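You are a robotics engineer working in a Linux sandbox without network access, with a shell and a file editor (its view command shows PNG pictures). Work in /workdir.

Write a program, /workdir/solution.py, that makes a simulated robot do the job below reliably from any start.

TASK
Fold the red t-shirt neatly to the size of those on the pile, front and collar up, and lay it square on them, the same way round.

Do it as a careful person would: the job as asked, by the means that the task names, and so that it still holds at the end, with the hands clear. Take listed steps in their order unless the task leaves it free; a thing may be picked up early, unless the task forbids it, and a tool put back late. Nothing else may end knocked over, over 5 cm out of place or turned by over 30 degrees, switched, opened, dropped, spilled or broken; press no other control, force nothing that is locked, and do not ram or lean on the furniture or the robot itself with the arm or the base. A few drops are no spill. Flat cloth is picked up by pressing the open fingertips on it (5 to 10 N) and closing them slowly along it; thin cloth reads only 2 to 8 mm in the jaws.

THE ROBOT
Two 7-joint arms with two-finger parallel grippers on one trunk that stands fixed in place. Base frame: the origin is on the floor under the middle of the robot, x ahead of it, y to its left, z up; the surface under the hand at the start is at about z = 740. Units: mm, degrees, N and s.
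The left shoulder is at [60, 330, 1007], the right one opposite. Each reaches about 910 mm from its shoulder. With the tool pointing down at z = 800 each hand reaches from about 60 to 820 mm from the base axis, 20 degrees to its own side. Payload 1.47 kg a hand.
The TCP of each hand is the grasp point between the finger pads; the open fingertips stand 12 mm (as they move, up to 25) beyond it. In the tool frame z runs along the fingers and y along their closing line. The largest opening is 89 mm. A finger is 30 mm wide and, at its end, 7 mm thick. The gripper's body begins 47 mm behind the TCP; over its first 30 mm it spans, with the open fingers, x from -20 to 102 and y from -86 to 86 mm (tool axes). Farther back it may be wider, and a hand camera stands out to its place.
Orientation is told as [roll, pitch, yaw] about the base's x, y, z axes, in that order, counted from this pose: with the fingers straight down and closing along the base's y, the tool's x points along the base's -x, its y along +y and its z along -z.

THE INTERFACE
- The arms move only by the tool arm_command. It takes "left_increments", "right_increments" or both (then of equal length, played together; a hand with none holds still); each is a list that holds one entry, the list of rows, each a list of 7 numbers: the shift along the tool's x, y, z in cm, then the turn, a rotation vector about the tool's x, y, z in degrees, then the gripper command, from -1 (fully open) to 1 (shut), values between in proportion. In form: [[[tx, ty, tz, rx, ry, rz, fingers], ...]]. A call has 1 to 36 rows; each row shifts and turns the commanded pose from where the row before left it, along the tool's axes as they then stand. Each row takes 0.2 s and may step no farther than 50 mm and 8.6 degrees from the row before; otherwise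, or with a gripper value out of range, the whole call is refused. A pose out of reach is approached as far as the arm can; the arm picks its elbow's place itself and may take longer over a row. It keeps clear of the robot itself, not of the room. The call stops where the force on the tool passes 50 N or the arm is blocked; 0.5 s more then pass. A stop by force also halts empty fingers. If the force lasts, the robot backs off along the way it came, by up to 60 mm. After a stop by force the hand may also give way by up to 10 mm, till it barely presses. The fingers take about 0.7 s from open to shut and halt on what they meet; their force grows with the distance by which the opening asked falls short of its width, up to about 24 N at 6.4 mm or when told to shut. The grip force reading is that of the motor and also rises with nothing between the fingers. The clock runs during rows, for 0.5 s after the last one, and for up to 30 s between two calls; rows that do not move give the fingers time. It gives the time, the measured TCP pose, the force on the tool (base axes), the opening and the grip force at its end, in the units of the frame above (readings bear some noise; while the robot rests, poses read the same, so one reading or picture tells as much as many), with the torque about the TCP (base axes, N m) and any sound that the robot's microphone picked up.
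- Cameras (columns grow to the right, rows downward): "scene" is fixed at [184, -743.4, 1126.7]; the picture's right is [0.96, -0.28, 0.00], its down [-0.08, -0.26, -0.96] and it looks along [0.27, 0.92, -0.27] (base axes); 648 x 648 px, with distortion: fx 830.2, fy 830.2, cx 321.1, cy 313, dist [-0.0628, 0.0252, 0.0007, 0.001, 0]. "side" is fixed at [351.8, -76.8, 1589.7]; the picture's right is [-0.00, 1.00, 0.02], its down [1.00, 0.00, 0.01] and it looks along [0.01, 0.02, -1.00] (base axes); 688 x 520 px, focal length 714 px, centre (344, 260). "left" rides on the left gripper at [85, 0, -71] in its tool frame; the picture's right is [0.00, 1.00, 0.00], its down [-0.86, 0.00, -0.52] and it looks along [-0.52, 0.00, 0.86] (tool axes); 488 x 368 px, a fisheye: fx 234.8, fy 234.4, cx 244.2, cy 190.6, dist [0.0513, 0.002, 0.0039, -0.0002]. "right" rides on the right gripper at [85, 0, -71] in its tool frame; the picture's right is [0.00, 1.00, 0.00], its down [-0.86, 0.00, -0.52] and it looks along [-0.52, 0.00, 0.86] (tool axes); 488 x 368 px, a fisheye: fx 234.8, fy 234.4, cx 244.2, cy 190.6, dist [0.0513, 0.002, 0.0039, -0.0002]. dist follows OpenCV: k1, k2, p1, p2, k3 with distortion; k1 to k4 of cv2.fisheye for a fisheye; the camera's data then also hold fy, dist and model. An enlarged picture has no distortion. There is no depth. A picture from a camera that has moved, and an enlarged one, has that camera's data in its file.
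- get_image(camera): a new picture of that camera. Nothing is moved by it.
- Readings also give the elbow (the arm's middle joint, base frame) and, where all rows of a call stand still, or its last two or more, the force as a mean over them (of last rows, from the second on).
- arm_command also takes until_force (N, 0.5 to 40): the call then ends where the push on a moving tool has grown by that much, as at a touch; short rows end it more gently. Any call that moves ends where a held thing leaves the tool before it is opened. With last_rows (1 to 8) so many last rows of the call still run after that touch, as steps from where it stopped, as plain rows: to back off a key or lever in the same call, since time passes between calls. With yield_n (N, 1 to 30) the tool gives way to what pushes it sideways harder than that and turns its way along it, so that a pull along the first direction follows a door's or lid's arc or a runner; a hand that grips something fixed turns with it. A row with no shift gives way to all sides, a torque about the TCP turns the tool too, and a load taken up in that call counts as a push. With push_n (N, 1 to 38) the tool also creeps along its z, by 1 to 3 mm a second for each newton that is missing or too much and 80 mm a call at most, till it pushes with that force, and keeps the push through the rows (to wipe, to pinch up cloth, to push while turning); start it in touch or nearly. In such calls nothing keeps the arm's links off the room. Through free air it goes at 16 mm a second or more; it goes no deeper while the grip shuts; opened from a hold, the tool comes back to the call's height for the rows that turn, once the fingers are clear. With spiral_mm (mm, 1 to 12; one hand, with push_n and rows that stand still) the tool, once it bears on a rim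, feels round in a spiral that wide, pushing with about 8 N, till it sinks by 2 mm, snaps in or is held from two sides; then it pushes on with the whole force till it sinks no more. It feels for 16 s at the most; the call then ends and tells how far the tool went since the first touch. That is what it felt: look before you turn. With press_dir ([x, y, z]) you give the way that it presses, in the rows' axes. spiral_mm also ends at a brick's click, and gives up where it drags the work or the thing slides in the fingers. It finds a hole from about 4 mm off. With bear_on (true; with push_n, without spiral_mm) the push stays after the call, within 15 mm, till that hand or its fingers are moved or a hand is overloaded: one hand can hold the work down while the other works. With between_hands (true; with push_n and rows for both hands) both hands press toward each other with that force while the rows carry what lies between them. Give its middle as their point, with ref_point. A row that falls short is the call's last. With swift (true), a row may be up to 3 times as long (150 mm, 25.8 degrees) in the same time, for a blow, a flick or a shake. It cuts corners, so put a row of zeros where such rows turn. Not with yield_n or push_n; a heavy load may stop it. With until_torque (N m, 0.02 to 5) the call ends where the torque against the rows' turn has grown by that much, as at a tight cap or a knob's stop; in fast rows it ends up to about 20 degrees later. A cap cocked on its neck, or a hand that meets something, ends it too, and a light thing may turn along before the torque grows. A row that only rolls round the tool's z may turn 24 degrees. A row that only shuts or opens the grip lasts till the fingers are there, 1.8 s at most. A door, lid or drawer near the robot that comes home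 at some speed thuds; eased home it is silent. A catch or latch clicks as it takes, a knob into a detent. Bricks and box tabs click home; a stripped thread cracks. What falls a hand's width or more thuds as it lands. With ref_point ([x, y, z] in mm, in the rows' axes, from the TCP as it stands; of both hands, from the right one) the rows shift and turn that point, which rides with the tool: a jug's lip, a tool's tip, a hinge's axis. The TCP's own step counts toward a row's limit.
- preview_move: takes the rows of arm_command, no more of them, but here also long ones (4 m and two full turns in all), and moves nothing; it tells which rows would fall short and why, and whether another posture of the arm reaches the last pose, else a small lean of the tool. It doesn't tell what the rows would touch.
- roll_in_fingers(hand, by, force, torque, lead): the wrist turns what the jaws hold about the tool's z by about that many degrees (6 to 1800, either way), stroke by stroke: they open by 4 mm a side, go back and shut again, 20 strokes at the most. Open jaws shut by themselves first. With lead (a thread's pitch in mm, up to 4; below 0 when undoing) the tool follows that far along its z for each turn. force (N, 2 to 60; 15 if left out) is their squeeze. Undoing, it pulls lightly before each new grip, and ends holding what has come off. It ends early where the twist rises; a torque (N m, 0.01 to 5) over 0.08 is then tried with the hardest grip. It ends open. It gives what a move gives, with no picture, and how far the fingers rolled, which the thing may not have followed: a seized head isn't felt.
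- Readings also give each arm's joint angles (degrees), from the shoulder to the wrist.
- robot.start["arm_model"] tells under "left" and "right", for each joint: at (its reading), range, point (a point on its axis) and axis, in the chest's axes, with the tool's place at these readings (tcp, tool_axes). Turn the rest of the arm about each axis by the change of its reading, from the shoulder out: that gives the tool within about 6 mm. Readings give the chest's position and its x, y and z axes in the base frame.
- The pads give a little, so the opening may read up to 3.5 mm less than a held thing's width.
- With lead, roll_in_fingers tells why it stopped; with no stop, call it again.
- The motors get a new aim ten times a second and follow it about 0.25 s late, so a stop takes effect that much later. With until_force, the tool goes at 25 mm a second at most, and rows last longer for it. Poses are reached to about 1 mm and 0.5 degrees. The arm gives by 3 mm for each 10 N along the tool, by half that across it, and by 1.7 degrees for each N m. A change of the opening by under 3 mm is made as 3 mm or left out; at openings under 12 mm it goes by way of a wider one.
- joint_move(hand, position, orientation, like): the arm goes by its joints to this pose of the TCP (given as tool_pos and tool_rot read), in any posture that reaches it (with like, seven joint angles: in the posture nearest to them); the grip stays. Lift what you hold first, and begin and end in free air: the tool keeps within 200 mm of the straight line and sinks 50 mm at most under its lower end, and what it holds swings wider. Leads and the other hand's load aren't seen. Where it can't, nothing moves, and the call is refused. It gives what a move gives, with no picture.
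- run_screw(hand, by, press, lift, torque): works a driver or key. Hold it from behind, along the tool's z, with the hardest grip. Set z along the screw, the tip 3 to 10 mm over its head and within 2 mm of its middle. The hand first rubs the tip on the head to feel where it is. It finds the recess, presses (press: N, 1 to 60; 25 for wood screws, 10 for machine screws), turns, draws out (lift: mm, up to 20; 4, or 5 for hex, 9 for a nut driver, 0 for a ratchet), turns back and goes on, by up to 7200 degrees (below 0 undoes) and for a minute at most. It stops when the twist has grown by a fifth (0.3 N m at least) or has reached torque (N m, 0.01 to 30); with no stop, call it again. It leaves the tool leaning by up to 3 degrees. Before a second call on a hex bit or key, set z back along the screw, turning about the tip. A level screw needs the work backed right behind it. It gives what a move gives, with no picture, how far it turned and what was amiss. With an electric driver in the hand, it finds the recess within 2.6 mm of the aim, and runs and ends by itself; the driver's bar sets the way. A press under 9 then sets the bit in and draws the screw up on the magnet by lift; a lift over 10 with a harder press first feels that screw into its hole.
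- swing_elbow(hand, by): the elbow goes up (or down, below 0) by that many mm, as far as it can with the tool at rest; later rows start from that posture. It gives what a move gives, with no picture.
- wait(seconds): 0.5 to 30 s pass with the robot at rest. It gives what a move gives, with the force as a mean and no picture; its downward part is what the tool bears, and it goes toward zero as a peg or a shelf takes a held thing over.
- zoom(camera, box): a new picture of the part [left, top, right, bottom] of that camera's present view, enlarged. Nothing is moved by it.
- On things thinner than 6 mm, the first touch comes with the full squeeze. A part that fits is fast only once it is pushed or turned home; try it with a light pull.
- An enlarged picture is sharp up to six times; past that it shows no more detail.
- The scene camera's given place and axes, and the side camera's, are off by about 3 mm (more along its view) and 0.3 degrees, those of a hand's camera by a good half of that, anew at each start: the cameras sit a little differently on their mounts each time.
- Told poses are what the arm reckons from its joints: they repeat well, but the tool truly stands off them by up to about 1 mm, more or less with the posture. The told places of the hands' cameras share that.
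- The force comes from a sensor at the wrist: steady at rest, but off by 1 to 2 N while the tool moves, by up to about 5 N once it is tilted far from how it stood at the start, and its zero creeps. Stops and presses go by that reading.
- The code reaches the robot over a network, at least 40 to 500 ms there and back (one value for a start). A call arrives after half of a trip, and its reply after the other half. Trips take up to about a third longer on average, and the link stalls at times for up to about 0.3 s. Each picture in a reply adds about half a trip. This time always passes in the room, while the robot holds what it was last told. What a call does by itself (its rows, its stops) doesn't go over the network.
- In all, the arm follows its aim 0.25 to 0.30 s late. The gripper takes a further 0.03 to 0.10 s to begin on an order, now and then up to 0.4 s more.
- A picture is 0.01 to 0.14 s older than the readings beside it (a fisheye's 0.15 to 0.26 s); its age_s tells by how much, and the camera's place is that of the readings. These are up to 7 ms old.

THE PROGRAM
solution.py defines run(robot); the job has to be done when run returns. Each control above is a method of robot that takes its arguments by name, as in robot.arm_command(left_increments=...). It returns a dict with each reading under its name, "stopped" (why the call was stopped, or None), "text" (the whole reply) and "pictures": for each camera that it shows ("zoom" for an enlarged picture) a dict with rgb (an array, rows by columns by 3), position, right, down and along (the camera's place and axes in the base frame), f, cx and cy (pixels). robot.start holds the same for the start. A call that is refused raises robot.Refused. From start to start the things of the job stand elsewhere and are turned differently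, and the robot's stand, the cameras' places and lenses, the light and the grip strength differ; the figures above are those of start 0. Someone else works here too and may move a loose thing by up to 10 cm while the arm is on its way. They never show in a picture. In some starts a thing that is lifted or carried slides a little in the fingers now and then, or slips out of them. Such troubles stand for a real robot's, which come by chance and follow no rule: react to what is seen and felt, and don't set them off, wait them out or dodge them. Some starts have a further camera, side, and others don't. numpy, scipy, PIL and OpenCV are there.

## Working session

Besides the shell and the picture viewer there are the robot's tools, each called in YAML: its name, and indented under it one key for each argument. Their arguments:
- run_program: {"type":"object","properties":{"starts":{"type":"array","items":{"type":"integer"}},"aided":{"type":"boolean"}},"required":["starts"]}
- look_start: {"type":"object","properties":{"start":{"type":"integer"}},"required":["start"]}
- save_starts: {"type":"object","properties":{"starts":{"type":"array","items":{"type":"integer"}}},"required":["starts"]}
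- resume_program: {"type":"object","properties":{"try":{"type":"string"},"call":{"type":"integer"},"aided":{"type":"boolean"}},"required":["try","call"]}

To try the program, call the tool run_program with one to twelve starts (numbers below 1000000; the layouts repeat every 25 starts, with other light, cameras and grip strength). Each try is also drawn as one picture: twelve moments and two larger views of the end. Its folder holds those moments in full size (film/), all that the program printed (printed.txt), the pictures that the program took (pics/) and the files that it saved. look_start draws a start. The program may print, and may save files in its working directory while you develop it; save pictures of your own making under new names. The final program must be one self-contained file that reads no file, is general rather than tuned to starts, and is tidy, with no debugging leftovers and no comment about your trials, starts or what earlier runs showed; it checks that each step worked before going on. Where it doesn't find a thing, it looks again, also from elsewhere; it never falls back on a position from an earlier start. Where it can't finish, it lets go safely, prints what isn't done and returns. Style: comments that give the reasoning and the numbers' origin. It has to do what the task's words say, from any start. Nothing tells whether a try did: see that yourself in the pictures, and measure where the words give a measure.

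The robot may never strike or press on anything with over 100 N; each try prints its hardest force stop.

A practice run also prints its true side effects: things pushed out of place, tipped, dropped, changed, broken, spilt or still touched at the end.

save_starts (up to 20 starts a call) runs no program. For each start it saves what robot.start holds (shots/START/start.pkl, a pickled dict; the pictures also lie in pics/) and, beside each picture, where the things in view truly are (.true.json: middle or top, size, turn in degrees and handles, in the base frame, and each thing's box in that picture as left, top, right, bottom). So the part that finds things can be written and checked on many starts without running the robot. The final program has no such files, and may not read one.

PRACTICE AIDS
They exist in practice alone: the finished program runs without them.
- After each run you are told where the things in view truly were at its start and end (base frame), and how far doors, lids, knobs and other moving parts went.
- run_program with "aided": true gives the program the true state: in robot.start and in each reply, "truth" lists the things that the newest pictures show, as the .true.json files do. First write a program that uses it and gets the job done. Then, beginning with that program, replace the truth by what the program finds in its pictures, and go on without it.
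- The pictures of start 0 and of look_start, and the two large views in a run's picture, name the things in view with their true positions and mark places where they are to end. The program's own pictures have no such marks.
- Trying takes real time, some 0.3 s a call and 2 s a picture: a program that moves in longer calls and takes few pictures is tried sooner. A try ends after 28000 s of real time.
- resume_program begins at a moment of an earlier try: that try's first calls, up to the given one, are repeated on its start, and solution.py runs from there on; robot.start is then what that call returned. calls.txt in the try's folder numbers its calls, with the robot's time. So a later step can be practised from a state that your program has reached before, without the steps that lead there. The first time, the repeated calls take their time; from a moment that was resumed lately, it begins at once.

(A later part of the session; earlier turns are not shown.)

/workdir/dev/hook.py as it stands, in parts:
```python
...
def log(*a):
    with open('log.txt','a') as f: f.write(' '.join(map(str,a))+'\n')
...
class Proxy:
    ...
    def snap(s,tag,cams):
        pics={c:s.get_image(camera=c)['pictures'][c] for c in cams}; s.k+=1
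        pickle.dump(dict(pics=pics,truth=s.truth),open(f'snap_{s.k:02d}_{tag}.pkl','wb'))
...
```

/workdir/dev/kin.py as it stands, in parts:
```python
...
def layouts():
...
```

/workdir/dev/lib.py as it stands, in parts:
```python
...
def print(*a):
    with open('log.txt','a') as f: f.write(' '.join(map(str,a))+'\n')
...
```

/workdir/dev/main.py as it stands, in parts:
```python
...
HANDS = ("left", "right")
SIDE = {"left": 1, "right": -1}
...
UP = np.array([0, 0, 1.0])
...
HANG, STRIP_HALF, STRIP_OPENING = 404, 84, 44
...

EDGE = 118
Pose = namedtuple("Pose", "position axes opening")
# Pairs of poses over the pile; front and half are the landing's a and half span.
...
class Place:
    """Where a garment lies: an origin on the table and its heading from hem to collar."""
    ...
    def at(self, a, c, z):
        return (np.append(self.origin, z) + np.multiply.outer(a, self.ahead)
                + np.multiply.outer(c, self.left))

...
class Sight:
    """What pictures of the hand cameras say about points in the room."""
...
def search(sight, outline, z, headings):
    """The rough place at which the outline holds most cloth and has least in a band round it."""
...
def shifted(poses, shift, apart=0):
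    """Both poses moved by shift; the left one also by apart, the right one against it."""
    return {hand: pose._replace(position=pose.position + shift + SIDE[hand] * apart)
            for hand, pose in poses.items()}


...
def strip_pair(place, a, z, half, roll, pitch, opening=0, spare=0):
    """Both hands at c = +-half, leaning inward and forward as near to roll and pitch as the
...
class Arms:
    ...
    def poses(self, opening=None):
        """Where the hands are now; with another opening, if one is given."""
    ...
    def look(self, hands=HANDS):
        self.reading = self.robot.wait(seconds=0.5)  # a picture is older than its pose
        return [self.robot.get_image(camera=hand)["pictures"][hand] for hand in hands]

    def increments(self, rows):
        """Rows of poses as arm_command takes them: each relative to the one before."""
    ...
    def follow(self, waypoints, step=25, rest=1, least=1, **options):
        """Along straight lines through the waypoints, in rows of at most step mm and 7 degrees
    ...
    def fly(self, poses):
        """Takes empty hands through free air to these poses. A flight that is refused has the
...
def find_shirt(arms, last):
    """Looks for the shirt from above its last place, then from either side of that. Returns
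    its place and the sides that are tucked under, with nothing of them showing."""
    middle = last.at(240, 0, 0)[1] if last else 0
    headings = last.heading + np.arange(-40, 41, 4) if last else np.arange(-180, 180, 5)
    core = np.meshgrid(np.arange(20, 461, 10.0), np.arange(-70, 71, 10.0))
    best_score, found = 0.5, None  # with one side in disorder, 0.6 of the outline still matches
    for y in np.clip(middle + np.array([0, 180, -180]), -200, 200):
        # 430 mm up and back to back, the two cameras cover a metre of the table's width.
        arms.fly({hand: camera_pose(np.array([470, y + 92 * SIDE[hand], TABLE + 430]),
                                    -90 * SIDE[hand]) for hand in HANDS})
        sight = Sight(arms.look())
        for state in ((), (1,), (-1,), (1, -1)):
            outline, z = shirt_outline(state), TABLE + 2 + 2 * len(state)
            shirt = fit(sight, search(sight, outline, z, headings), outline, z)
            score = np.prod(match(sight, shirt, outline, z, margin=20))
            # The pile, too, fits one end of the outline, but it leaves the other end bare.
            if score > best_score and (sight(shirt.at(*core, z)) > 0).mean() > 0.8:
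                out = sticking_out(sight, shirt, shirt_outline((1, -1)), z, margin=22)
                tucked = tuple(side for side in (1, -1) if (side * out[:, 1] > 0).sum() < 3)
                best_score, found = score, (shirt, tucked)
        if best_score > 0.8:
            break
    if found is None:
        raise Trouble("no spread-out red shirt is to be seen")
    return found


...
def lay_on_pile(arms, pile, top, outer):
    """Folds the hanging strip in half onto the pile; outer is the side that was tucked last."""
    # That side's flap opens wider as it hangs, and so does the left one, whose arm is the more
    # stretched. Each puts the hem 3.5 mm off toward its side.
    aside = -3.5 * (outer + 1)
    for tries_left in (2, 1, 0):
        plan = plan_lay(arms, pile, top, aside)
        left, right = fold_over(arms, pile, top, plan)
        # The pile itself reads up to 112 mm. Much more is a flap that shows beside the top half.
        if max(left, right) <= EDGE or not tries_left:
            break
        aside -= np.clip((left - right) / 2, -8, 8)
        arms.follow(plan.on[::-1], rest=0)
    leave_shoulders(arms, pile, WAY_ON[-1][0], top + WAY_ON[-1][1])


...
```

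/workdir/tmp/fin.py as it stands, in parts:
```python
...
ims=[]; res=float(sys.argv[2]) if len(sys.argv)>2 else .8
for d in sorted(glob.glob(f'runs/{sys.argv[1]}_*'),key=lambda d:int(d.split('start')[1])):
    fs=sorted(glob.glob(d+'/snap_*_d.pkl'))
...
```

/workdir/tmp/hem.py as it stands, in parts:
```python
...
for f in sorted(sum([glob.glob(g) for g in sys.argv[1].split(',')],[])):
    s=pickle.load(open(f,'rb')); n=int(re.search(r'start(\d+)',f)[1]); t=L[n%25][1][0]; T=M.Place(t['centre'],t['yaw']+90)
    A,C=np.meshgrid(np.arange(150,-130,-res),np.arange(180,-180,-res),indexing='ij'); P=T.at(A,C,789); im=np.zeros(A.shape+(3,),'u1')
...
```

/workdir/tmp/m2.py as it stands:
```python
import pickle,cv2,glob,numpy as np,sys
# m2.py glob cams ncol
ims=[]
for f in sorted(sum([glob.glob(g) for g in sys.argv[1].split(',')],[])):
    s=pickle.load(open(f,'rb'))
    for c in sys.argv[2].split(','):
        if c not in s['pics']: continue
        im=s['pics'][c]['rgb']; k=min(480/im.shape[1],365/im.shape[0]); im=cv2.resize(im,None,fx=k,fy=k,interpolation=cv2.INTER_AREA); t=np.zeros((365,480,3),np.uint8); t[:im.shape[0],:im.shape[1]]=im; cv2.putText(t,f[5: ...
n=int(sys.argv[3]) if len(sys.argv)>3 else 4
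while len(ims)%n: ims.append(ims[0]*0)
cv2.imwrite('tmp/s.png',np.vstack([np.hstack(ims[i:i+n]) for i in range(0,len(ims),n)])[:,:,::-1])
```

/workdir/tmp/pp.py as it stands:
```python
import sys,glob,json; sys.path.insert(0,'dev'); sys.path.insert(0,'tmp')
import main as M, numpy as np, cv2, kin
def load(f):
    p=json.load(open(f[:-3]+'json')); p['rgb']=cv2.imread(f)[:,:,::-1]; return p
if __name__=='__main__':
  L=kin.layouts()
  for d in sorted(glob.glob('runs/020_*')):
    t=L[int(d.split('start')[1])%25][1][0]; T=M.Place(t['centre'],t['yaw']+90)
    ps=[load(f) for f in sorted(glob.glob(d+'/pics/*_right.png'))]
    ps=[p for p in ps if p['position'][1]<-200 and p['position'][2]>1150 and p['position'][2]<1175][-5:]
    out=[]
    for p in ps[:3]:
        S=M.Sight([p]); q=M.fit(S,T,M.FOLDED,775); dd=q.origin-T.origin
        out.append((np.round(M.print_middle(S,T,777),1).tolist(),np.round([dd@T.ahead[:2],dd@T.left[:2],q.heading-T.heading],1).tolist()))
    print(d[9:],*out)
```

run_program:
  starts: [76000,77000,78010,79013,80011,81024,82006,83022,84007,85014,86019,87023]
  aided: true

```text
start 76000: the program ran to its end; ended at 228 s after 114 calls; force stops 0; side effects: none; picture: runs/024_start76000/film.png
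truly, at the start (base frame, mm): red t-shirt middle [487.0, -90.0, 742.0], its own corners (two of the hem, then the upper outer ends) [[227.0, 92.0, 742.0], [227.0, -272.0, 743.0], [614.0, -364.0, 743.0], [614.0, 184.0, 743.0]], the middle of its top edge [711.0, -90.0, 742.0], 100% lying open; folded red t-shirt middle [465.0, -513.0, 771.0], turned -97.0 degrees; folded red t-shirt middle [474.0, -517.0, 750.0], turned -100.0 degrees
truly, at the end (base frame, mm): red t-shirt middle [448.0, -510.0, 796.0], its own corners (two of the hem, then the upper outer ends) [[556.0, -467.0, 791.0], [534.0, -537.0, 791.0], [386.0, -564.0, 790.0], [423.0, -448.0, 791.0]], the middle of its top edge [573.0, -524.0, 783.0], 27% lying open; folded red t-shirt middle [465.0, -513.0, 771.0], turned -97.0 degrees; folded red t-shirt middle [474.0, -517.0, 750.0], turned -100.0 degrees
The shirt lies folded on the pile.

start 77000: the program ran to its end; ended at 184 s after 114 calls; force stops 0; side effects: none; picture: runs/024_start77000/film.png
truly, at the start (base frame, mm): red t-shirt middle [487.0, -90.0, 742.0], its own corners (two of the hem, then the upper outer ends) [[227.0, 92.0, 742.0], [227.0, -272.0, 743.0], [614.0, -364.0, 743.0], [614.0, 185.0, 743.0]], the middle of its top edge [711.0, -90.0, 742.0], 100% lying open; folded red t-shirt middle [465.0, -513.0, 771.0], turned -97.0 degrees; folded red t-shirt middle [474.0, -516.0, 750.0], turned -100.0 degrees
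truly, at the end (base frame, mm): red t-shirt middle [452.0, -501.0, 791.0], its own corners (two of the hem, then the upper outer ends) [[560.0, -370.0, 746.0], [542.0, -552.0, 789.0], [429.0, -555.0, 790.0], [433.0, -446.0, 786.0]], the middle of its top edge [574.0, -529.0, 783.0], 33% lying open; folded red t-shirt middle [465.0, -513.0, 771.0], turned -97.0 degrees; folded red t-shirt middle [474.0, -516.0, 750.0], turned -100.0 degrees
Not done neatly: the shirt stands out over the pile's edge by more than 25 mm.

start 78010: the program ran to its end; ended at 209 s after 114 calls; force stops 0; side effects: none; picture: runs/024_start78010/film.png
truly, at the start (base frame, mm): red t-shirt middle [498.0, 42.0, 742.0], its own corners (two of the hem, then the upper outer ends) [[244.0, 233.0, 742.0], [233.0, -132.0, 743.0], [616.0, -236.0, 743.0], [634.0, 312.0, 743.0]], the middle of its top edge [722.0, 35.0, 742.0], 100% lying open
truly, at the end (base frame, mm): red t-shirt middle [536.0, -424.0, 795.0], its own corners (two of the hem, then the upper outer ends) [[656.0, -395.0, 790.0], [626.0, -481.0, 788.0], [492.0, -472.0, 790.0], [533.0, -365.0, 791.0]], the middle of its top edge [655.0, -454.0, 783.0], 28% lying open; folded red t-shirt middle [546.0, -434.0, 771.0], turned -105.0 degrees; folded red t-shirt middle [556.0, -436.0, 750.0], turned -107.0 degrees
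The shirt lies folded on the pile.

start 79013: the program ran to its end; ended at 265 s after 114 calls; force stops 0; side effects: none; picture: runs/024_start79013/film.png
truly, at the start (base frame, mm): red t-shirt middle [482.0, -8.0, 742.0], its own corners (two of the hem, then the upper outer ends) [[217.0, 167.0, 742.0], [228.0, -198.0, 743.0], [618.0, -278.0, 743.0], [600.0, 271.0, 743.0]], the middle of its top edge [706.0, 0.0, 742.0], 100% lying open; folded red t-shirt middle [521.0, -482.0, 771.0], turned -80.0 degrees; folded red t-shirt middle [533.0, -470.0, 750.0], turned -83.0 degrees
truly, at the end (base frame, mm): red t-shirt middle [509.0, -480.0, 795.0], its own corners (two of the hem, then the upper outer ends) [[602.0, -411.0, 790.0], [623.0, -498.0, 789.0], [468.0, -547.0, 792.0], [448.0, -450.0, 792.0]], the middle of its top edge [636.0, -467.0, 783.0], 30% lying open; folded red t-shirt middle [521.0, -482.0, 771.0], turned -80.0 degrees; folded red t-shirt middle [533.0, -470.0, 750.0], turned -83.0 degrees
The shirt lies folded on the pile.

start 80011: the program ran to its end; ended at 194 s after 113 calls; force stops 0; side effects: none; picture: runs/024_start80011/film.png
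truly, at the start (base frame, mm): red t-shirt middle [484.0, -63.0, 742.0], its own corners (two of the hem, then the upper outer ends) [[222.0, 117.0, 742.0], [226.0, -248.0, 743.0], [614.0, -336.0, 743.0], [608.0, 213.0, 743.0]], the middle of its top edge [708.0, -61.0, 742.0], 100% lying open; folded red t-shirt middle [432.0, -511.0, 771.0], turned -76.0 degrees; folded red t-shirt middle [442.0, -499.0, 750.0], turned -79.0 degrees
truly, at the end (base frame, mm): red t-shirt middle [417.0, -510.0, 795.0], its own corners (two of the hem, then the upper outer ends) [[504.0, -433.0, 788.0], [529.0, -547.0, 792.0], [397.0, -550.0, 796.0], [367.0, -462.0, 794.0]], the middle of its top edge [545.0, -481.0, 783.0], 30% lying open; folded red t-shirt middle [432.0, -511.0, 771.0], turned -76.0 degrees; folded red t-shirt middle [442.0, -499.0, 750.0], turned -79.0 degrees
The shirt lies folded on the pile.

start 81024: the program ran to its end; ended at 209 s after 114 calls; force stops 0; side effects: none; picture: runs/024_start81024/film.png
truly, at the start (base frame, mm): red t-shirt middle [496.0, 65.0, 742.0], its own corners (two of the hem, then the upper outer ends) [[221.0, 223.0, 742.0], [254.0, -140.0, 743.0], [647.0, -197.0, 743.0], [598.0, 350.0, 743.0]], the middle of its top edge [719.0, 85.0, 742.0], 100% lying open; folded red t-shirt middle [508.0, -425.0, 771.0], turned -86.0 degrees; folded red t-shirt middle [519.0, -418.0, 750.0], turned -89.0 degrees
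truly, at the end (base frame, mm): red t-shirt middle [507.0, -423.0, 796.0], its own corners (two of the hem, then the upper outer ends) [[614.0, -388.0, 788.0], [613.0, -461.0, 787.0], [490.0, -500.0, 790.0], [470.0, -368.0, 790.0]], the middle of its top edge [625.0, -414.0, 782.0], 26% lying open; folded red t-shirt middle [508.0, -425.0, 771.0], turned -86.0 degrees; folded red t-shirt middle [519.0, -418.0, 750.0], turned -89.0 degrees
The shirt lies folded on the pile.

start 82006: the program ran to its end; ended at 221 s after 111 calls; force stops 0; side effects: none; picture: runs/024_start82006/film.png
truly, at the start (base frame, mm): red t-shirt middle [465.0, 47.0, 742.0], its own corners (two of the hem, then the upper outer ends) [[203.0, 226.0, 742.0], [208.0, -139.0, 743.0], [596.0, -225.0, 743.0], [588.0, 323.0, 742.0]], the middle of its top edge [689.0, 50.0, 742.0], 100% lying open; folded red t-shirt middle [455.0, -434.0, 771.0], turned -90.0 degrees; folded red t-shirt middle [463.0, -430.0, 750.0], turned -92.0 degrees
truly, at the end (base frame, mm): red t-shirt middle [449.0, -435.0, 796.0], its own corners (two of the hem, then the upper outer ends) [[551.0, -417.0, 787.0], [557.0, -474.0, 790.0], [409.0, -477.0, 790.0], [421.0, -388.0, 790.0]], the middle of its top edge [570.0, -424.0, 783.0], 27% lying open; folded red t-shirt middle [455.0, -434.0, 771.0], turned -90.0 degrees; folded red t-shirt middle [463.0, -430.0, 750.0], turned -92.0 degrees
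The shirt lies folded on the pile.

start 83022: the program ran to its end; ended at 198 s after 111 calls; force stops 0; side effects: none; picture: runs/024_start83022/film.png
truly, at the start (base frame, mm): red t-shirt middle [470.0, -11.0, 742.0], its own corners (two of the hem, then the upper outer ends) [[212.0, 174.0, 742.0], [209.0, -191.0, 743.0], [595.0, -286.0, 743.0], [599.0, 262.0, 743.0]], the middle of its top edge [694.0, -13.0, 742.0], 100% lying open; folded red t-shirt middle [361.0, -476.0, 771.0], turned -94.0 degrees; folded red t-shirt middle [371.0, -477.0, 750.0], turned -97.0 degrees
truly, at the end (base frame, mm): red t-shirt middle [362.0, -472.0, 795.0], its own corners (two of the hem, then the upper outer ends) [[482.0, -435.0, 786.0], [476.0, -504.0, 787.0], [315.0, -525.0, 790.0], [343.0, -409.0, 790.0]], the middle of its top edge [479.0, -483.0, 786.0], 27% lying open; folded red t-shirt middle [361.0, -476.0, 771.0], turned -94.0 degrees; folded red t-shirt middle [371.0, -477.0, 750.0], turned -97.0 degrees
The shirt lies folded on the pile.

start 84007: the program ran to its end; ended at 235 s after 111 calls; force stops 0; side effects: none; picture: runs/024_start84007/film.png
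truly, at the start (base frame, mm): red t-shirt middle [484.0, 166.0, 742.0], its own corners (two of the hem, then the upper outer ends) [[205.0, 317.0, 742.0], [247.0, -45.0, 743.0], [642.0, -92.0, 742.0], [578.0, 453.0, 743.0]], the middle of its top edge [706.0, 192.0, 742.0], 100% lying open; folded red t-shirt middle [450.0, -340.0, 771.0], turned -81.0 degrees; folded red t-shirt middle [462.0, -328.0, 750.0], turned -84.0 degrees
truly, at the end (base frame, mm): red t-shirt middle [435.0, -342.0, 796.0], its own corners (two of the hem, then the upper outer ends) [[539.0, -286.0, 789.0], [539.0, -377.0, 792.0], [421.0, -395.0, 790.0], [403.0, -289.0, 793.0]], the middle of its top edge [561.0, -316.0, 783.0], 28% lying open; folded red t-shirt middle [451.0, -340.0, 771.0], turned -81.0 degrees; folded red t-shirt middle [462.0, -328.0, 750.0], turned -84.0 degrees
The shirt lies folded on the pile.

start 85014: the program ran to its end; ended at 200 s after 111 calls; force stops 0; side effects: none; picture: runs/024_start85014/film.png
truly, at the start (base frame, mm): red t-shirt middle [496.0, 172.0, 742.0], its own corners (two of the hem, then the upper outer ends) [[263.0, 387.0, 742.0], [214.0, 26.0, 743.0], [585.0, -117.0, 743.0], [658.0, 427.0, 743.0]], the middle of its top edge [718.0, 142.0, 742.0], 100% lying open; folded red t-shirt middle [544.0, -336.0, 771.0], turned -71.0 degrees; folded red t-shirt middle [553.0, -323.0, 750.0], turned -74.0 degrees
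truly, at the end (base frame, mm): red t-shirt middle [533.0, -338.0, 795.0], its own corners (two of the hem, then the upper outer ends) [[619.0, -246.0, 789.0], [647.0, -361.0, 790.0], [529.0, -398.0, 790.0], [473.0, -291.0, 790.0]], the middle of its top edge [655.0, -296.0, 783.0], 30% lying open; folded red t-shirt middle [544.0, -336.0, 771.0], turned -71.0 degrees; folded red t-shirt middle [553.0, -323.0, 750.0], turned -74.0 degrees
The shirt lies folded on the pile.

start 86019: the program ran to its end; ended at 202 s after 111 calls; force stops 0; side effects: none; picture: runs/024_start86019/film.png
truly, at the start (base frame, mm): red t-shirt middle [500.0, 43.0, 742.0], its own corners (two of the hem, then the upper outer ends) [[233.0, 214.0, 742.0], [248.0, -150.0, 743.0], [638.0, -226.0, 743.0], [616.0, 322.0, 743.0]], the middle of its top edge [724.0, 52.0, 742.0], 100% lying open; folded red t-shirt middle [344.0, -318.0, 771.0], turned -87.0 degrees; folded red t-shirt middle [354.0, -312.0, 750.0], turned -90.0 degrees
truly, at the end (base frame, mm): red t-shirt middle [334.0, -324.0, 795.0], its own corners (two of the hem, then the upper outer ends) [[444.0, -277.0, 787.0], [439.0, -417.0, 791.0], [318.0, -393.0, 790.0], [281.0, -280.0, 789.0]], the middle of its top edge [462.0, -303.0, 781.0], 30% lying open; folded red t-shirt middle [344.0, -318.0, 771.0], turned -87.0 degrees; folded red t-shirt middle [354.0, -312.0, 750.0], turned -90.0 degrees
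The shirt lies folded on the pile.

start 87023: the program ran to its end; ended at 199 s after 111 calls; force stops 0; side effects: none; picture: runs/024_start87023/film.png
truly, at the start (base frame, mm): red t-shirt middle [509.0, 93.0, 742.0], its own corners (two of the hem, then the upper outer ends) [[255.0, 284.0, 742.0], [243.0, -81.0, 743.0], [627.0, -186.0, 742.0], [644.0, 363.0, 742.0]], the middle of its top edge [733.0, 86.0, 742.0], 100% lying open; folded red t-shirt middle [479.0, -378.0, 771.0], turned -76.0 degrees; folded red t-shirt middle [489.0, -365.0, 750.0], turned -78.0 degrees
truly, at the end (base frame, mm): red t-shirt middle [472.0, -383.0, 796.0], its own corners (two of the hem, then the upper outer ends) [[576.0, -317.0, 794.0], [592.0, -416.0, 791.0], [459.0, -426.0, 788.0], [408.0, -333.0, 793.0]], the middle of its top edge [589.0, -349.0, 783.0], 28% lying open; folded red t-shirt middle [479.0, -378.0, 771.0], turned -76.0 degrees; folded red t-shirt middle [489.0, -365.0, 750.0], turned -78.0 degrees
The shirt lies folded on the pile.
```

```bash
cd /workdir; for d in runs/024_*; do echo $d; grep -E "^(LAND|TAKEN False|PUTBACK|LETGO|END)" $d/log.txt | sed "s/, 'neck.*}//; s/{'hem'://; s/\.[0-9]\([],]\)/\1/g"; done; python tmp/fin.py 024; cp tmp/o.png tmp/o1.png; python tmp/m2.py 'runs/024_start7[6-8]*/snap_0[13]_hem.pkl' left,right 4
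```

```text
runs/024_start76000
LAND 9 50 [132, 147]  [[80, 45], [76, -39]]
LAND 19 50 [144, 137]  [[90, 63], [84, -10]]
LAND 14 50 [129, 138]  [[87, 48], [74, -16]]
END []  [[88, 55], [74, -16]]
runs/024_start77000
LAND 4 50 [129, 152]  [[70, 63], [60, -47]]
LAND 14 50 [134, 149]  [[80, 108], [71, -40]]
LAND 24 50 [152, 152]  [[77, 152], [82, -28]]
END ["the shirt stands out over the pile's edge by more than 25 mm"]  [[77, 152], [81, -30]]
runs/024_start78010
LAND 19 50 [132, 148]  [[90, 66], [77, -29]]
LAND 29 50 [144, 136]  [[99, 62], [95, -17]]
LAND 24 50 [141, 139]  [[99, 62], [92, -27]]
END []  [[100, 62], [92, -27]]
runs/024_start79013
LAND 24 50 [125, 140]  [[90, 32], [91, -43]]
LAND 44 50 [133, 133]  [[97, 37], [94, -28]]
LAND 44 50 [137, 129]  [[92, 53], [97, -31]]
END []  [[93, 57], [98, -31]]
runs/024_start80011
LAND 59 32 [135, 149]  [[72, 35], [69, -50]]
LAND 79 32 [143, 147]  [[78, 41], [76, -46]]
LAND 89 32 [139, 146]  [[88, 56], [83, -60]]
END []  [[88, 56], [83, -60]]
runs/024_start81024
LAND 79 32 [144, 154]  [[94, 27], [83, -37]]
LAND 89 32 [148, 144]  [[108, 34], [101, -35]]
LAND 84 32 [149, 147]  [[102, 29], [100, -43]]
END []  [[106, 29], [100, -43]]
runs/024_start82006
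LAND 114 32 [135, 122]  [[94, 27], [99, -46]]
LAND 104 32 [125, 131]  [[90, 15], [93, -45]]
LAND 109 32 [126, 132]  [[93, 14], [100, -42]]
END []  [[94, 13], [99, -43]]
runs/024_start83022
LAND 124 32 [148, 133]  [[101, 66], [95, -38]]
LAND 119 32 [135, 143]  [[116, 40], [102, -35]]
LAND 124 32 [143, 136]  [[116, 43], [110, -23]]
END []  [[113, 46], [112, -22]]
runs/024_start84007
LAND 124 32 [129, 142]  [[98, 45], [85, -53]]
LAND 124 32 [140, 127]  [[104, 61], [95, -30]]
LAND 124 32 [136, 132]  [[98, 35], [89, -38]]
END []  [[99, 36], [84, -53]]
runs/024_start85014
LAND 124 32 [146, 148]  [[94, 45], [83, -62]]
LAND 124 32 [140, 148]  [[104, 47], [97, -52]]
LAND 124 32 [144, 144]  [[103, 54], [95, -50]]
END []  [[101, 57], [89, -60]]
runs/024_start86019
LAND 124 32 [145, 138]  [[95, 59], [80, -57]]
LAND 124 32 [142, 135]  [[101, 48], [87, -69]]
LAND 124 32 [130, 134]  [[101, 37], [89, -97]]
END []  [[101, 37], [88, -102]]
runs/024_start87023
LAND 124 32 [138, 142]  [[101, 36], [89, -77]]
LAND 124 32 [142, 135]  [[111, 28], [105, -67]]
LAND 124 32 [142, 136]  [[109, 34], [99, -66]]
END []  [[109, 32], [99, -66]]
```

View /workdir/tmp/s.png

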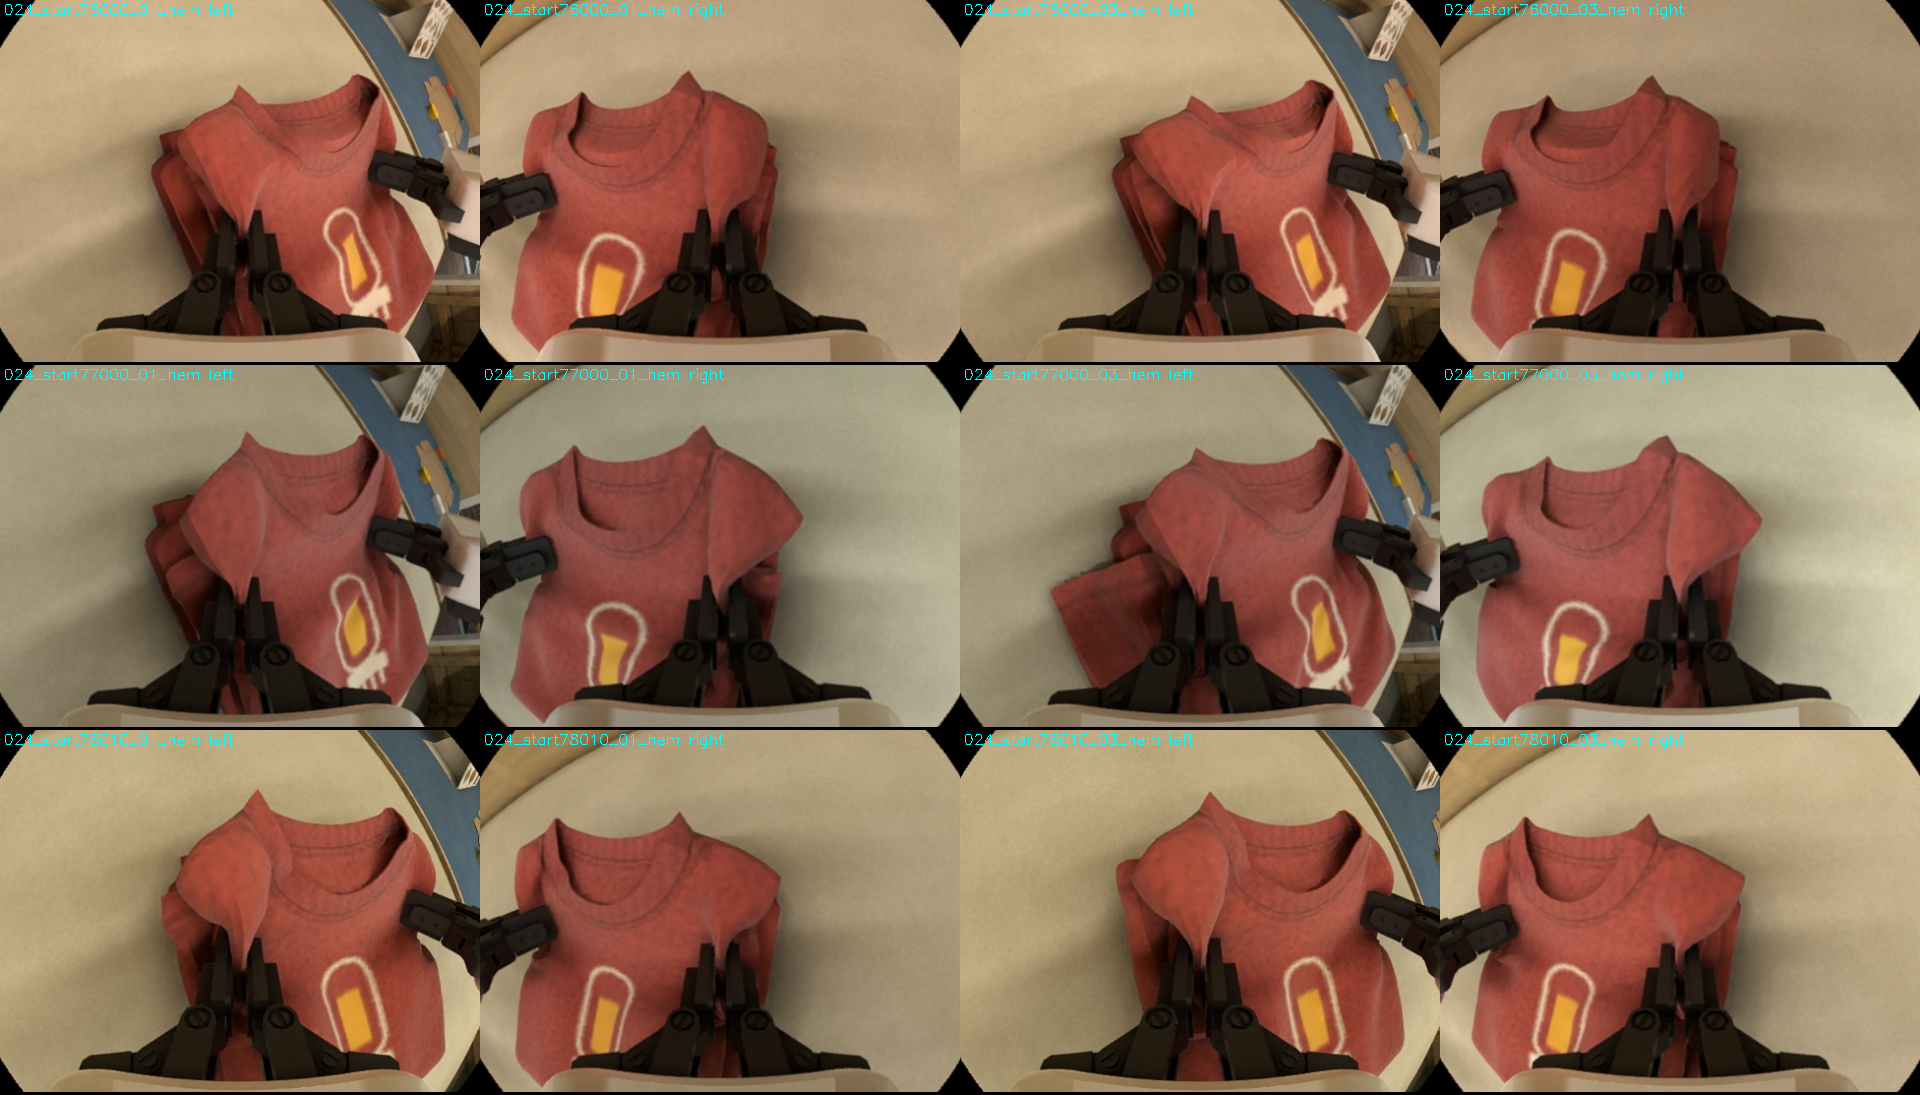

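```bash
cd /workdir && cat > tmp/hem2.py <<'E'
import sys,glob,re,os,pickle; sys.path.insert(0,'tmp')
from pp import *
L=kin.layouts()
for d in sorted(glob.glob(f'runs/{sys.argv[1]}_*')):
    lands=[l for l in open(d+'/log.txt') if l.startswith('LAND')]
    for f,l in zip(sorted(glob.glob(d+'/snap_*_hem.pkl')),lands):
        s=pickle.load(open(f,'rb')); n=int(re.search(r'start(\d+)',f)[1]); t=L[n%25][1][0]; T=M.Place(t['centre'],t['yaw']+90)
        a,c=np.meshgrid(np.arange(10,101,15.),np.arange(80,160.),indexing='ij'); out=[]
        for h in M.HANDS:
            v=M.Sight([s['pics'][h]])(T.at(a,M.SIDE[h]*c,789)); e=np.where(v>0,c,0).max(1); out.append(' '.join('%3d'%x for x in e))
        hem=eval(l[l.index('{'):])['hem']
        print(d[14:],f[-9],' | '.join(out),'| corners',round(hem[0][1]),round(hem[1][1]), [np.round([(s['pics'][h]['position'][:2]-T.origin)@k[:2] for k in (T.ahead,T.left)]+[s['pics'][h]['position'][2]-781]).astype(int).tolist() for h in M.HANDS] if f[-9]=='1' else '')
E
python tmp/hem2.py 024
```

```text
76000 1  83 109 110 110 111 109 100 |  82 104 103 102 101  98  91 | corners 45 -40 [[50, 132, 137], [46, -111, 145]]
76000 2  81 112 114 114 115 112  99 |  82 104 103 102 101  98  83 | corners 64 -11 
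76000 3  81 109 110 110 111 109 100 |  81 104 103 102 101  98  85 | corners 48 -17 
77000 1  85 112 113 111 114 113 102 |  83 107 107 107 103 111 110 | corners 64 -47 [[55, 135, 137], [46, -110, 146]]
77000 2  87 127 128 129 128 112 102 |  84 105 104 103 103 110 110 | corners 108 -41 
77000 3  87 136 151 151 151 112 102 |  82 105 104 103 102 110 107 | corners 152 -28 
78010 1  83 112 112 113 116 109  98 |  80 104 103 102 101  97  96 | corners 66 -30 [[43, 115, 148], [48, -109, 148]]
78010 2  86 118 117 118 118 120 118 |  80 104 103 102 101  98  95 | corners 62 -18 
78010 3  83 116 116 115 114 116 115 |  80 104 103 102 101  98  97 | corners 63 -28 
79013 1  83 105 110 110 111 111 100 |  93   0 109 105 107 108 110 | corners 33 -44 [[54, 126, 141], [53, -116, 148]]
79013 2  82 109 110 110 110 111 102 |  86   0 109 106 107 110 109 | corners 38 -29 
79013 3  83 118 117 116 117 117  99 |  89   0 108 105 107 107 106 | corners 53 -31 
80011 1   0 109 110 110 111 111 100 |  82 110 109 107 104 105 103 | corners 36 -50 [[71, 125, 138], [71, -110, 142]]
80011 2  81 110 110 110 111 111 100 |  81 105 105 103 103 105 101 | corners 42 -47 
80011 3  83 119 119 119 121 112 100 |  81 106 105 104 105 108 100 | corners 57 -60 
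81024 1  84 104 104 105 105 105  93 |  85   0 102 102 103 106  98 | corners 27 -37 [[58, 111, 143], [60, -113, 143]]
81024 2  84 104 104 105 105 105  95 |  85   0 105 101 103 105 101 | corners 34 -36 
81024 3  83 104 104 105 105 105  94 |  84   0 104 103 103 101 102 | corners 30 -43 
82006 1  82 106 107 107 107 107  99 |  82   0 105 104 103 102 102 | corners 28 -47 [[55, 112, 148], [61, -110, 146]]
82006 2  84 106 106 107 107 107  98 |  81 109 108 107 106 105 103 | corners 16 -46 
82006 3  85 106 106 107 107 107  98 |  80 106 106 106 105 104 103 | corners 14 -43 
83022 1  87 109 111 113 114 114 112 |  80   0 103 102 102 101  97 | corners 67 -38 [[74, 121, 141], [74, -108, 142]]
83022 2  87 108 108 108 109 109  99 |   0 107 106 105 104 103 103 | corners 41 -36 
83022 3  86 108 108 108 109 109 102 |  81 102 103 102 102 101  98 | corners 44 -23 
84007 1  81 107 107 108 108 108  97 |  80 107 106 106 106 102  91 | corners 46 -53 [[53, 114, 145], [56, -109, 143]]
84007 2  82 113 114 114 115 117  97 |   0 104 103 102 101 100  86 | corners 61 -31 
84007 3  83 107 108 108 108 108  97 |   0 104 104 102 101 102  85 | corners 36 -39 
85014 1  87 108 108 108 109 108 104 |   0 106 107 106 103  97  99 | corners 46 -63 [[54, 115, 144], [57, -109, 144]]
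85014 2  84 110 110 110 109 108 103 |   0 103 103 102 102 102 102 | corners 48 -53 
85014 3  83 115 115 115 115 114 102 |   0 103 103 100 101 100 102 | corners 54 -50 
86019 1  83 106 106 107 107 107  96 |  94   0 115 116 116 106 104 | corners 60 -58 [[57, 109, 143], [62, -127, 140]]
86019 2  83 106 106 107 107 107 101 |  93   0 119 119 121 116 102 | corners 48 -69 
86019 3  83   0 106 106 107 107 101 |  95 125 127 128 130 124 104 | corners 37 -97 
87023 1  81 106 107 107 108 106  98 |  83 117 118 118 119 118  98 | corners 36 -78 [[52, 112, 146], [57, -110, 143]]
87023 2  82 106 107 107 108 106  98 |  83 113 113 113 113 114 113 | corners 28 -68 
87023 3  81 106 107 107 108 106  98 |  82 114 114 114 114 114 112 | corners 34 -67 
```

View /workdir/tmp/o1.png

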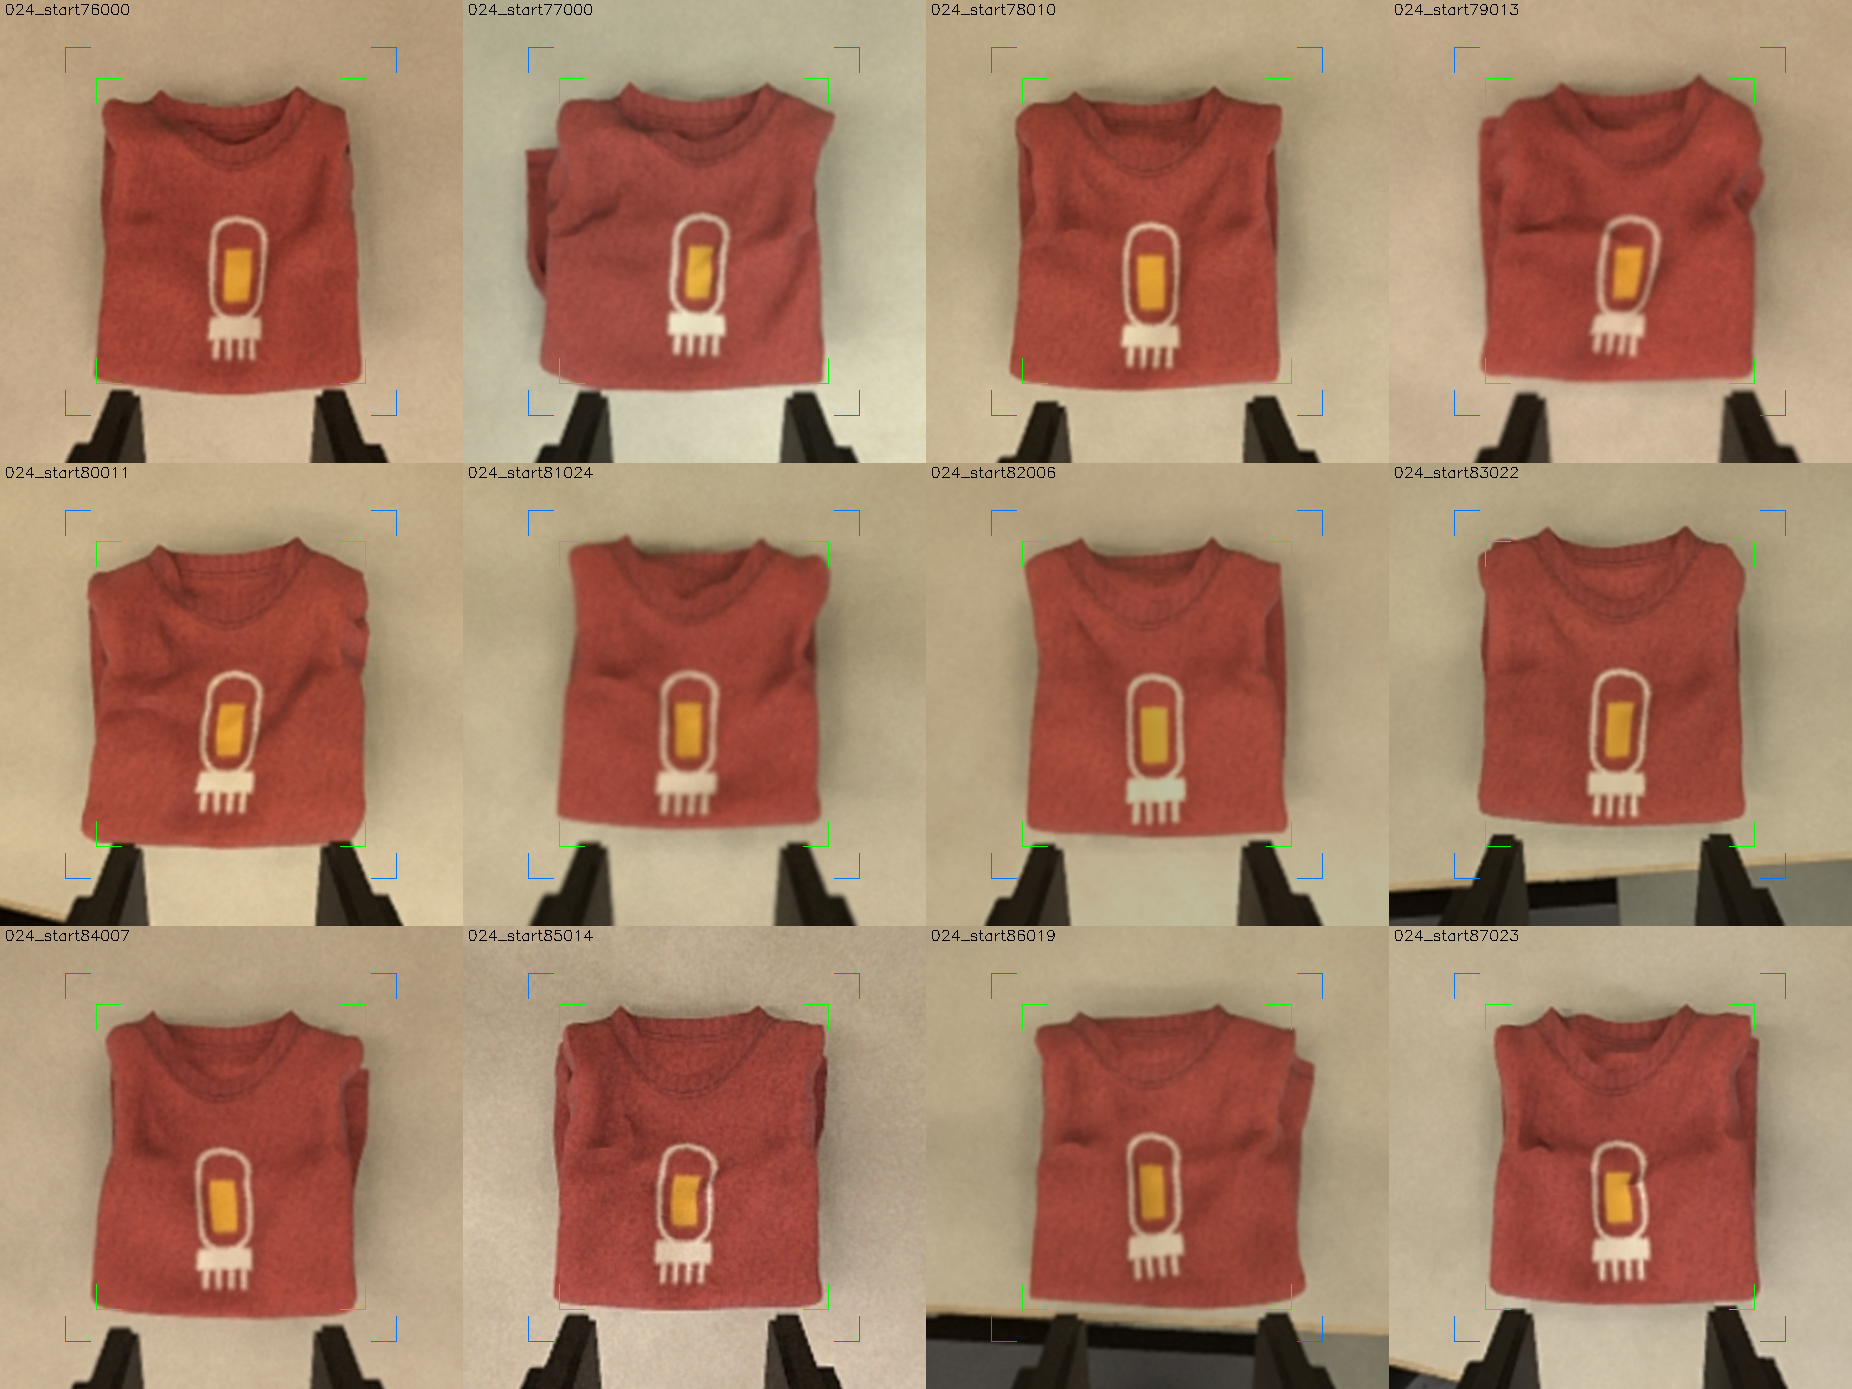

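```bash
cd /workdir && python - <<'E'
s=open('dev/main.py').read()
def rep(a,b):
    global s
    assert s.count(a)==1,(s.count(a),a); s=s.replace(a,b)
rep('''    sight = Sight(arms.look())
    a, c = np.meshgrid(np.arange(-30, 101, 10.0), np.arange(90, 160.0), indexing="ij")
    return [90 + (sight(pile.at(a, side * c, top + 8)) > 0).sum(1).max() for side in (1, -1)]
''','''    a, c = np.meshgrid(np.arange(40, 91, 10.0), np.arange(90, 160.0), indexing="ij")
    return [90 + (Sight([picture])(pile.at(a, SIDE[hand] * c, top + 8)) > 0).sum(1).max()
            for hand, picture in zip(HANDS, arms.look())]
''')
rep('''Each puts the hem 3.5 mm off toward its side.
    aside = -3.5 * (outer + 1)''','''Each puts the hem 2.5 mm off toward its side.
    aside = -2.5 * (outer + 1)''')
rep("<= EDGE or","<= 117 or"); rep("EDGE = 118\n","")
rep("aside -= np.clip((left - right) / 2, -8, 8)","aside -= np.clip(left - right, -9, 9)")
open('dev/main.py','w').write(s)
E
cat > dev/v25.py <<'E'
def variant(rng,robot):
    global leave_shoulders,inspect
    v=dict(slide=[0,10][rng.integers(2)],first=['stroke','pat'][rng.integers(2)])
    def leave(arms,place,a,z):
        arms.follow([shifted(arms.poses(STRIP_OPENING),0,apart=v['slide']*place.left)],least=4)
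        back={hand:pose._replace(position=pose.position-55*pose.axes[:,2]) for hand,pose in arms.poses().items()}
        arms.follow([back,strip_pair(place,a-30,z+130,122,30,20,STRIP_OPENING)[0]],step=40,rest=0)
    leave_shoulders=leave
    orig=inspect
    def touch(arms,poses,force):
        arms.reading=P.arm_command(**arms.increments([shifted(poses,h*UP) for h in (20,10,0,-10)]),until_force=force)
    def insp(arms,pile,top):
        def pair(a,h,half,roll,pitch,op=0): return strip_pair(pile,a,top+h,half,roll,pitch,op)[0]
        clear=arms.poses()
        def shot(tag):
            out=orig(arms,pile,top); P.snap(tag,('right',)); log('SHOT',tag,P.known['shirt']['top_z']-781); return out
        out=shot('s0')
        for k,op in enumerate([v['first'],'pat' if v['first']=='stroke' else 'stroke']):
            arms.fly(clear)
            if op=='stroke':
                arms.follow([pair(15,70,50,40,20)]); arms.follow([pair(15,24,50,40,20)],step=15); arms.follow([pair(15,22,92,40,20)],step=7); arms.follow([pair(15,70,105,40,20),clear])
            else:
                for a in (10,65):
                    arms.follow([pair(a,70,76,16,20,40)]); arms.follow([pair(a,20,76,16,20,40)],step=15,rest=2); arms.follow([pair(a,70,76,16,20,40)],rest=0)
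                arms.follow([clear])
            out=shot(f's{k+1}')
        return out
    inspect=insp
    return v
E
cat dev/main.py dev/hook.py dev/v25.py > solution.py; python -c "import solution"
```

```text
(no output)
```

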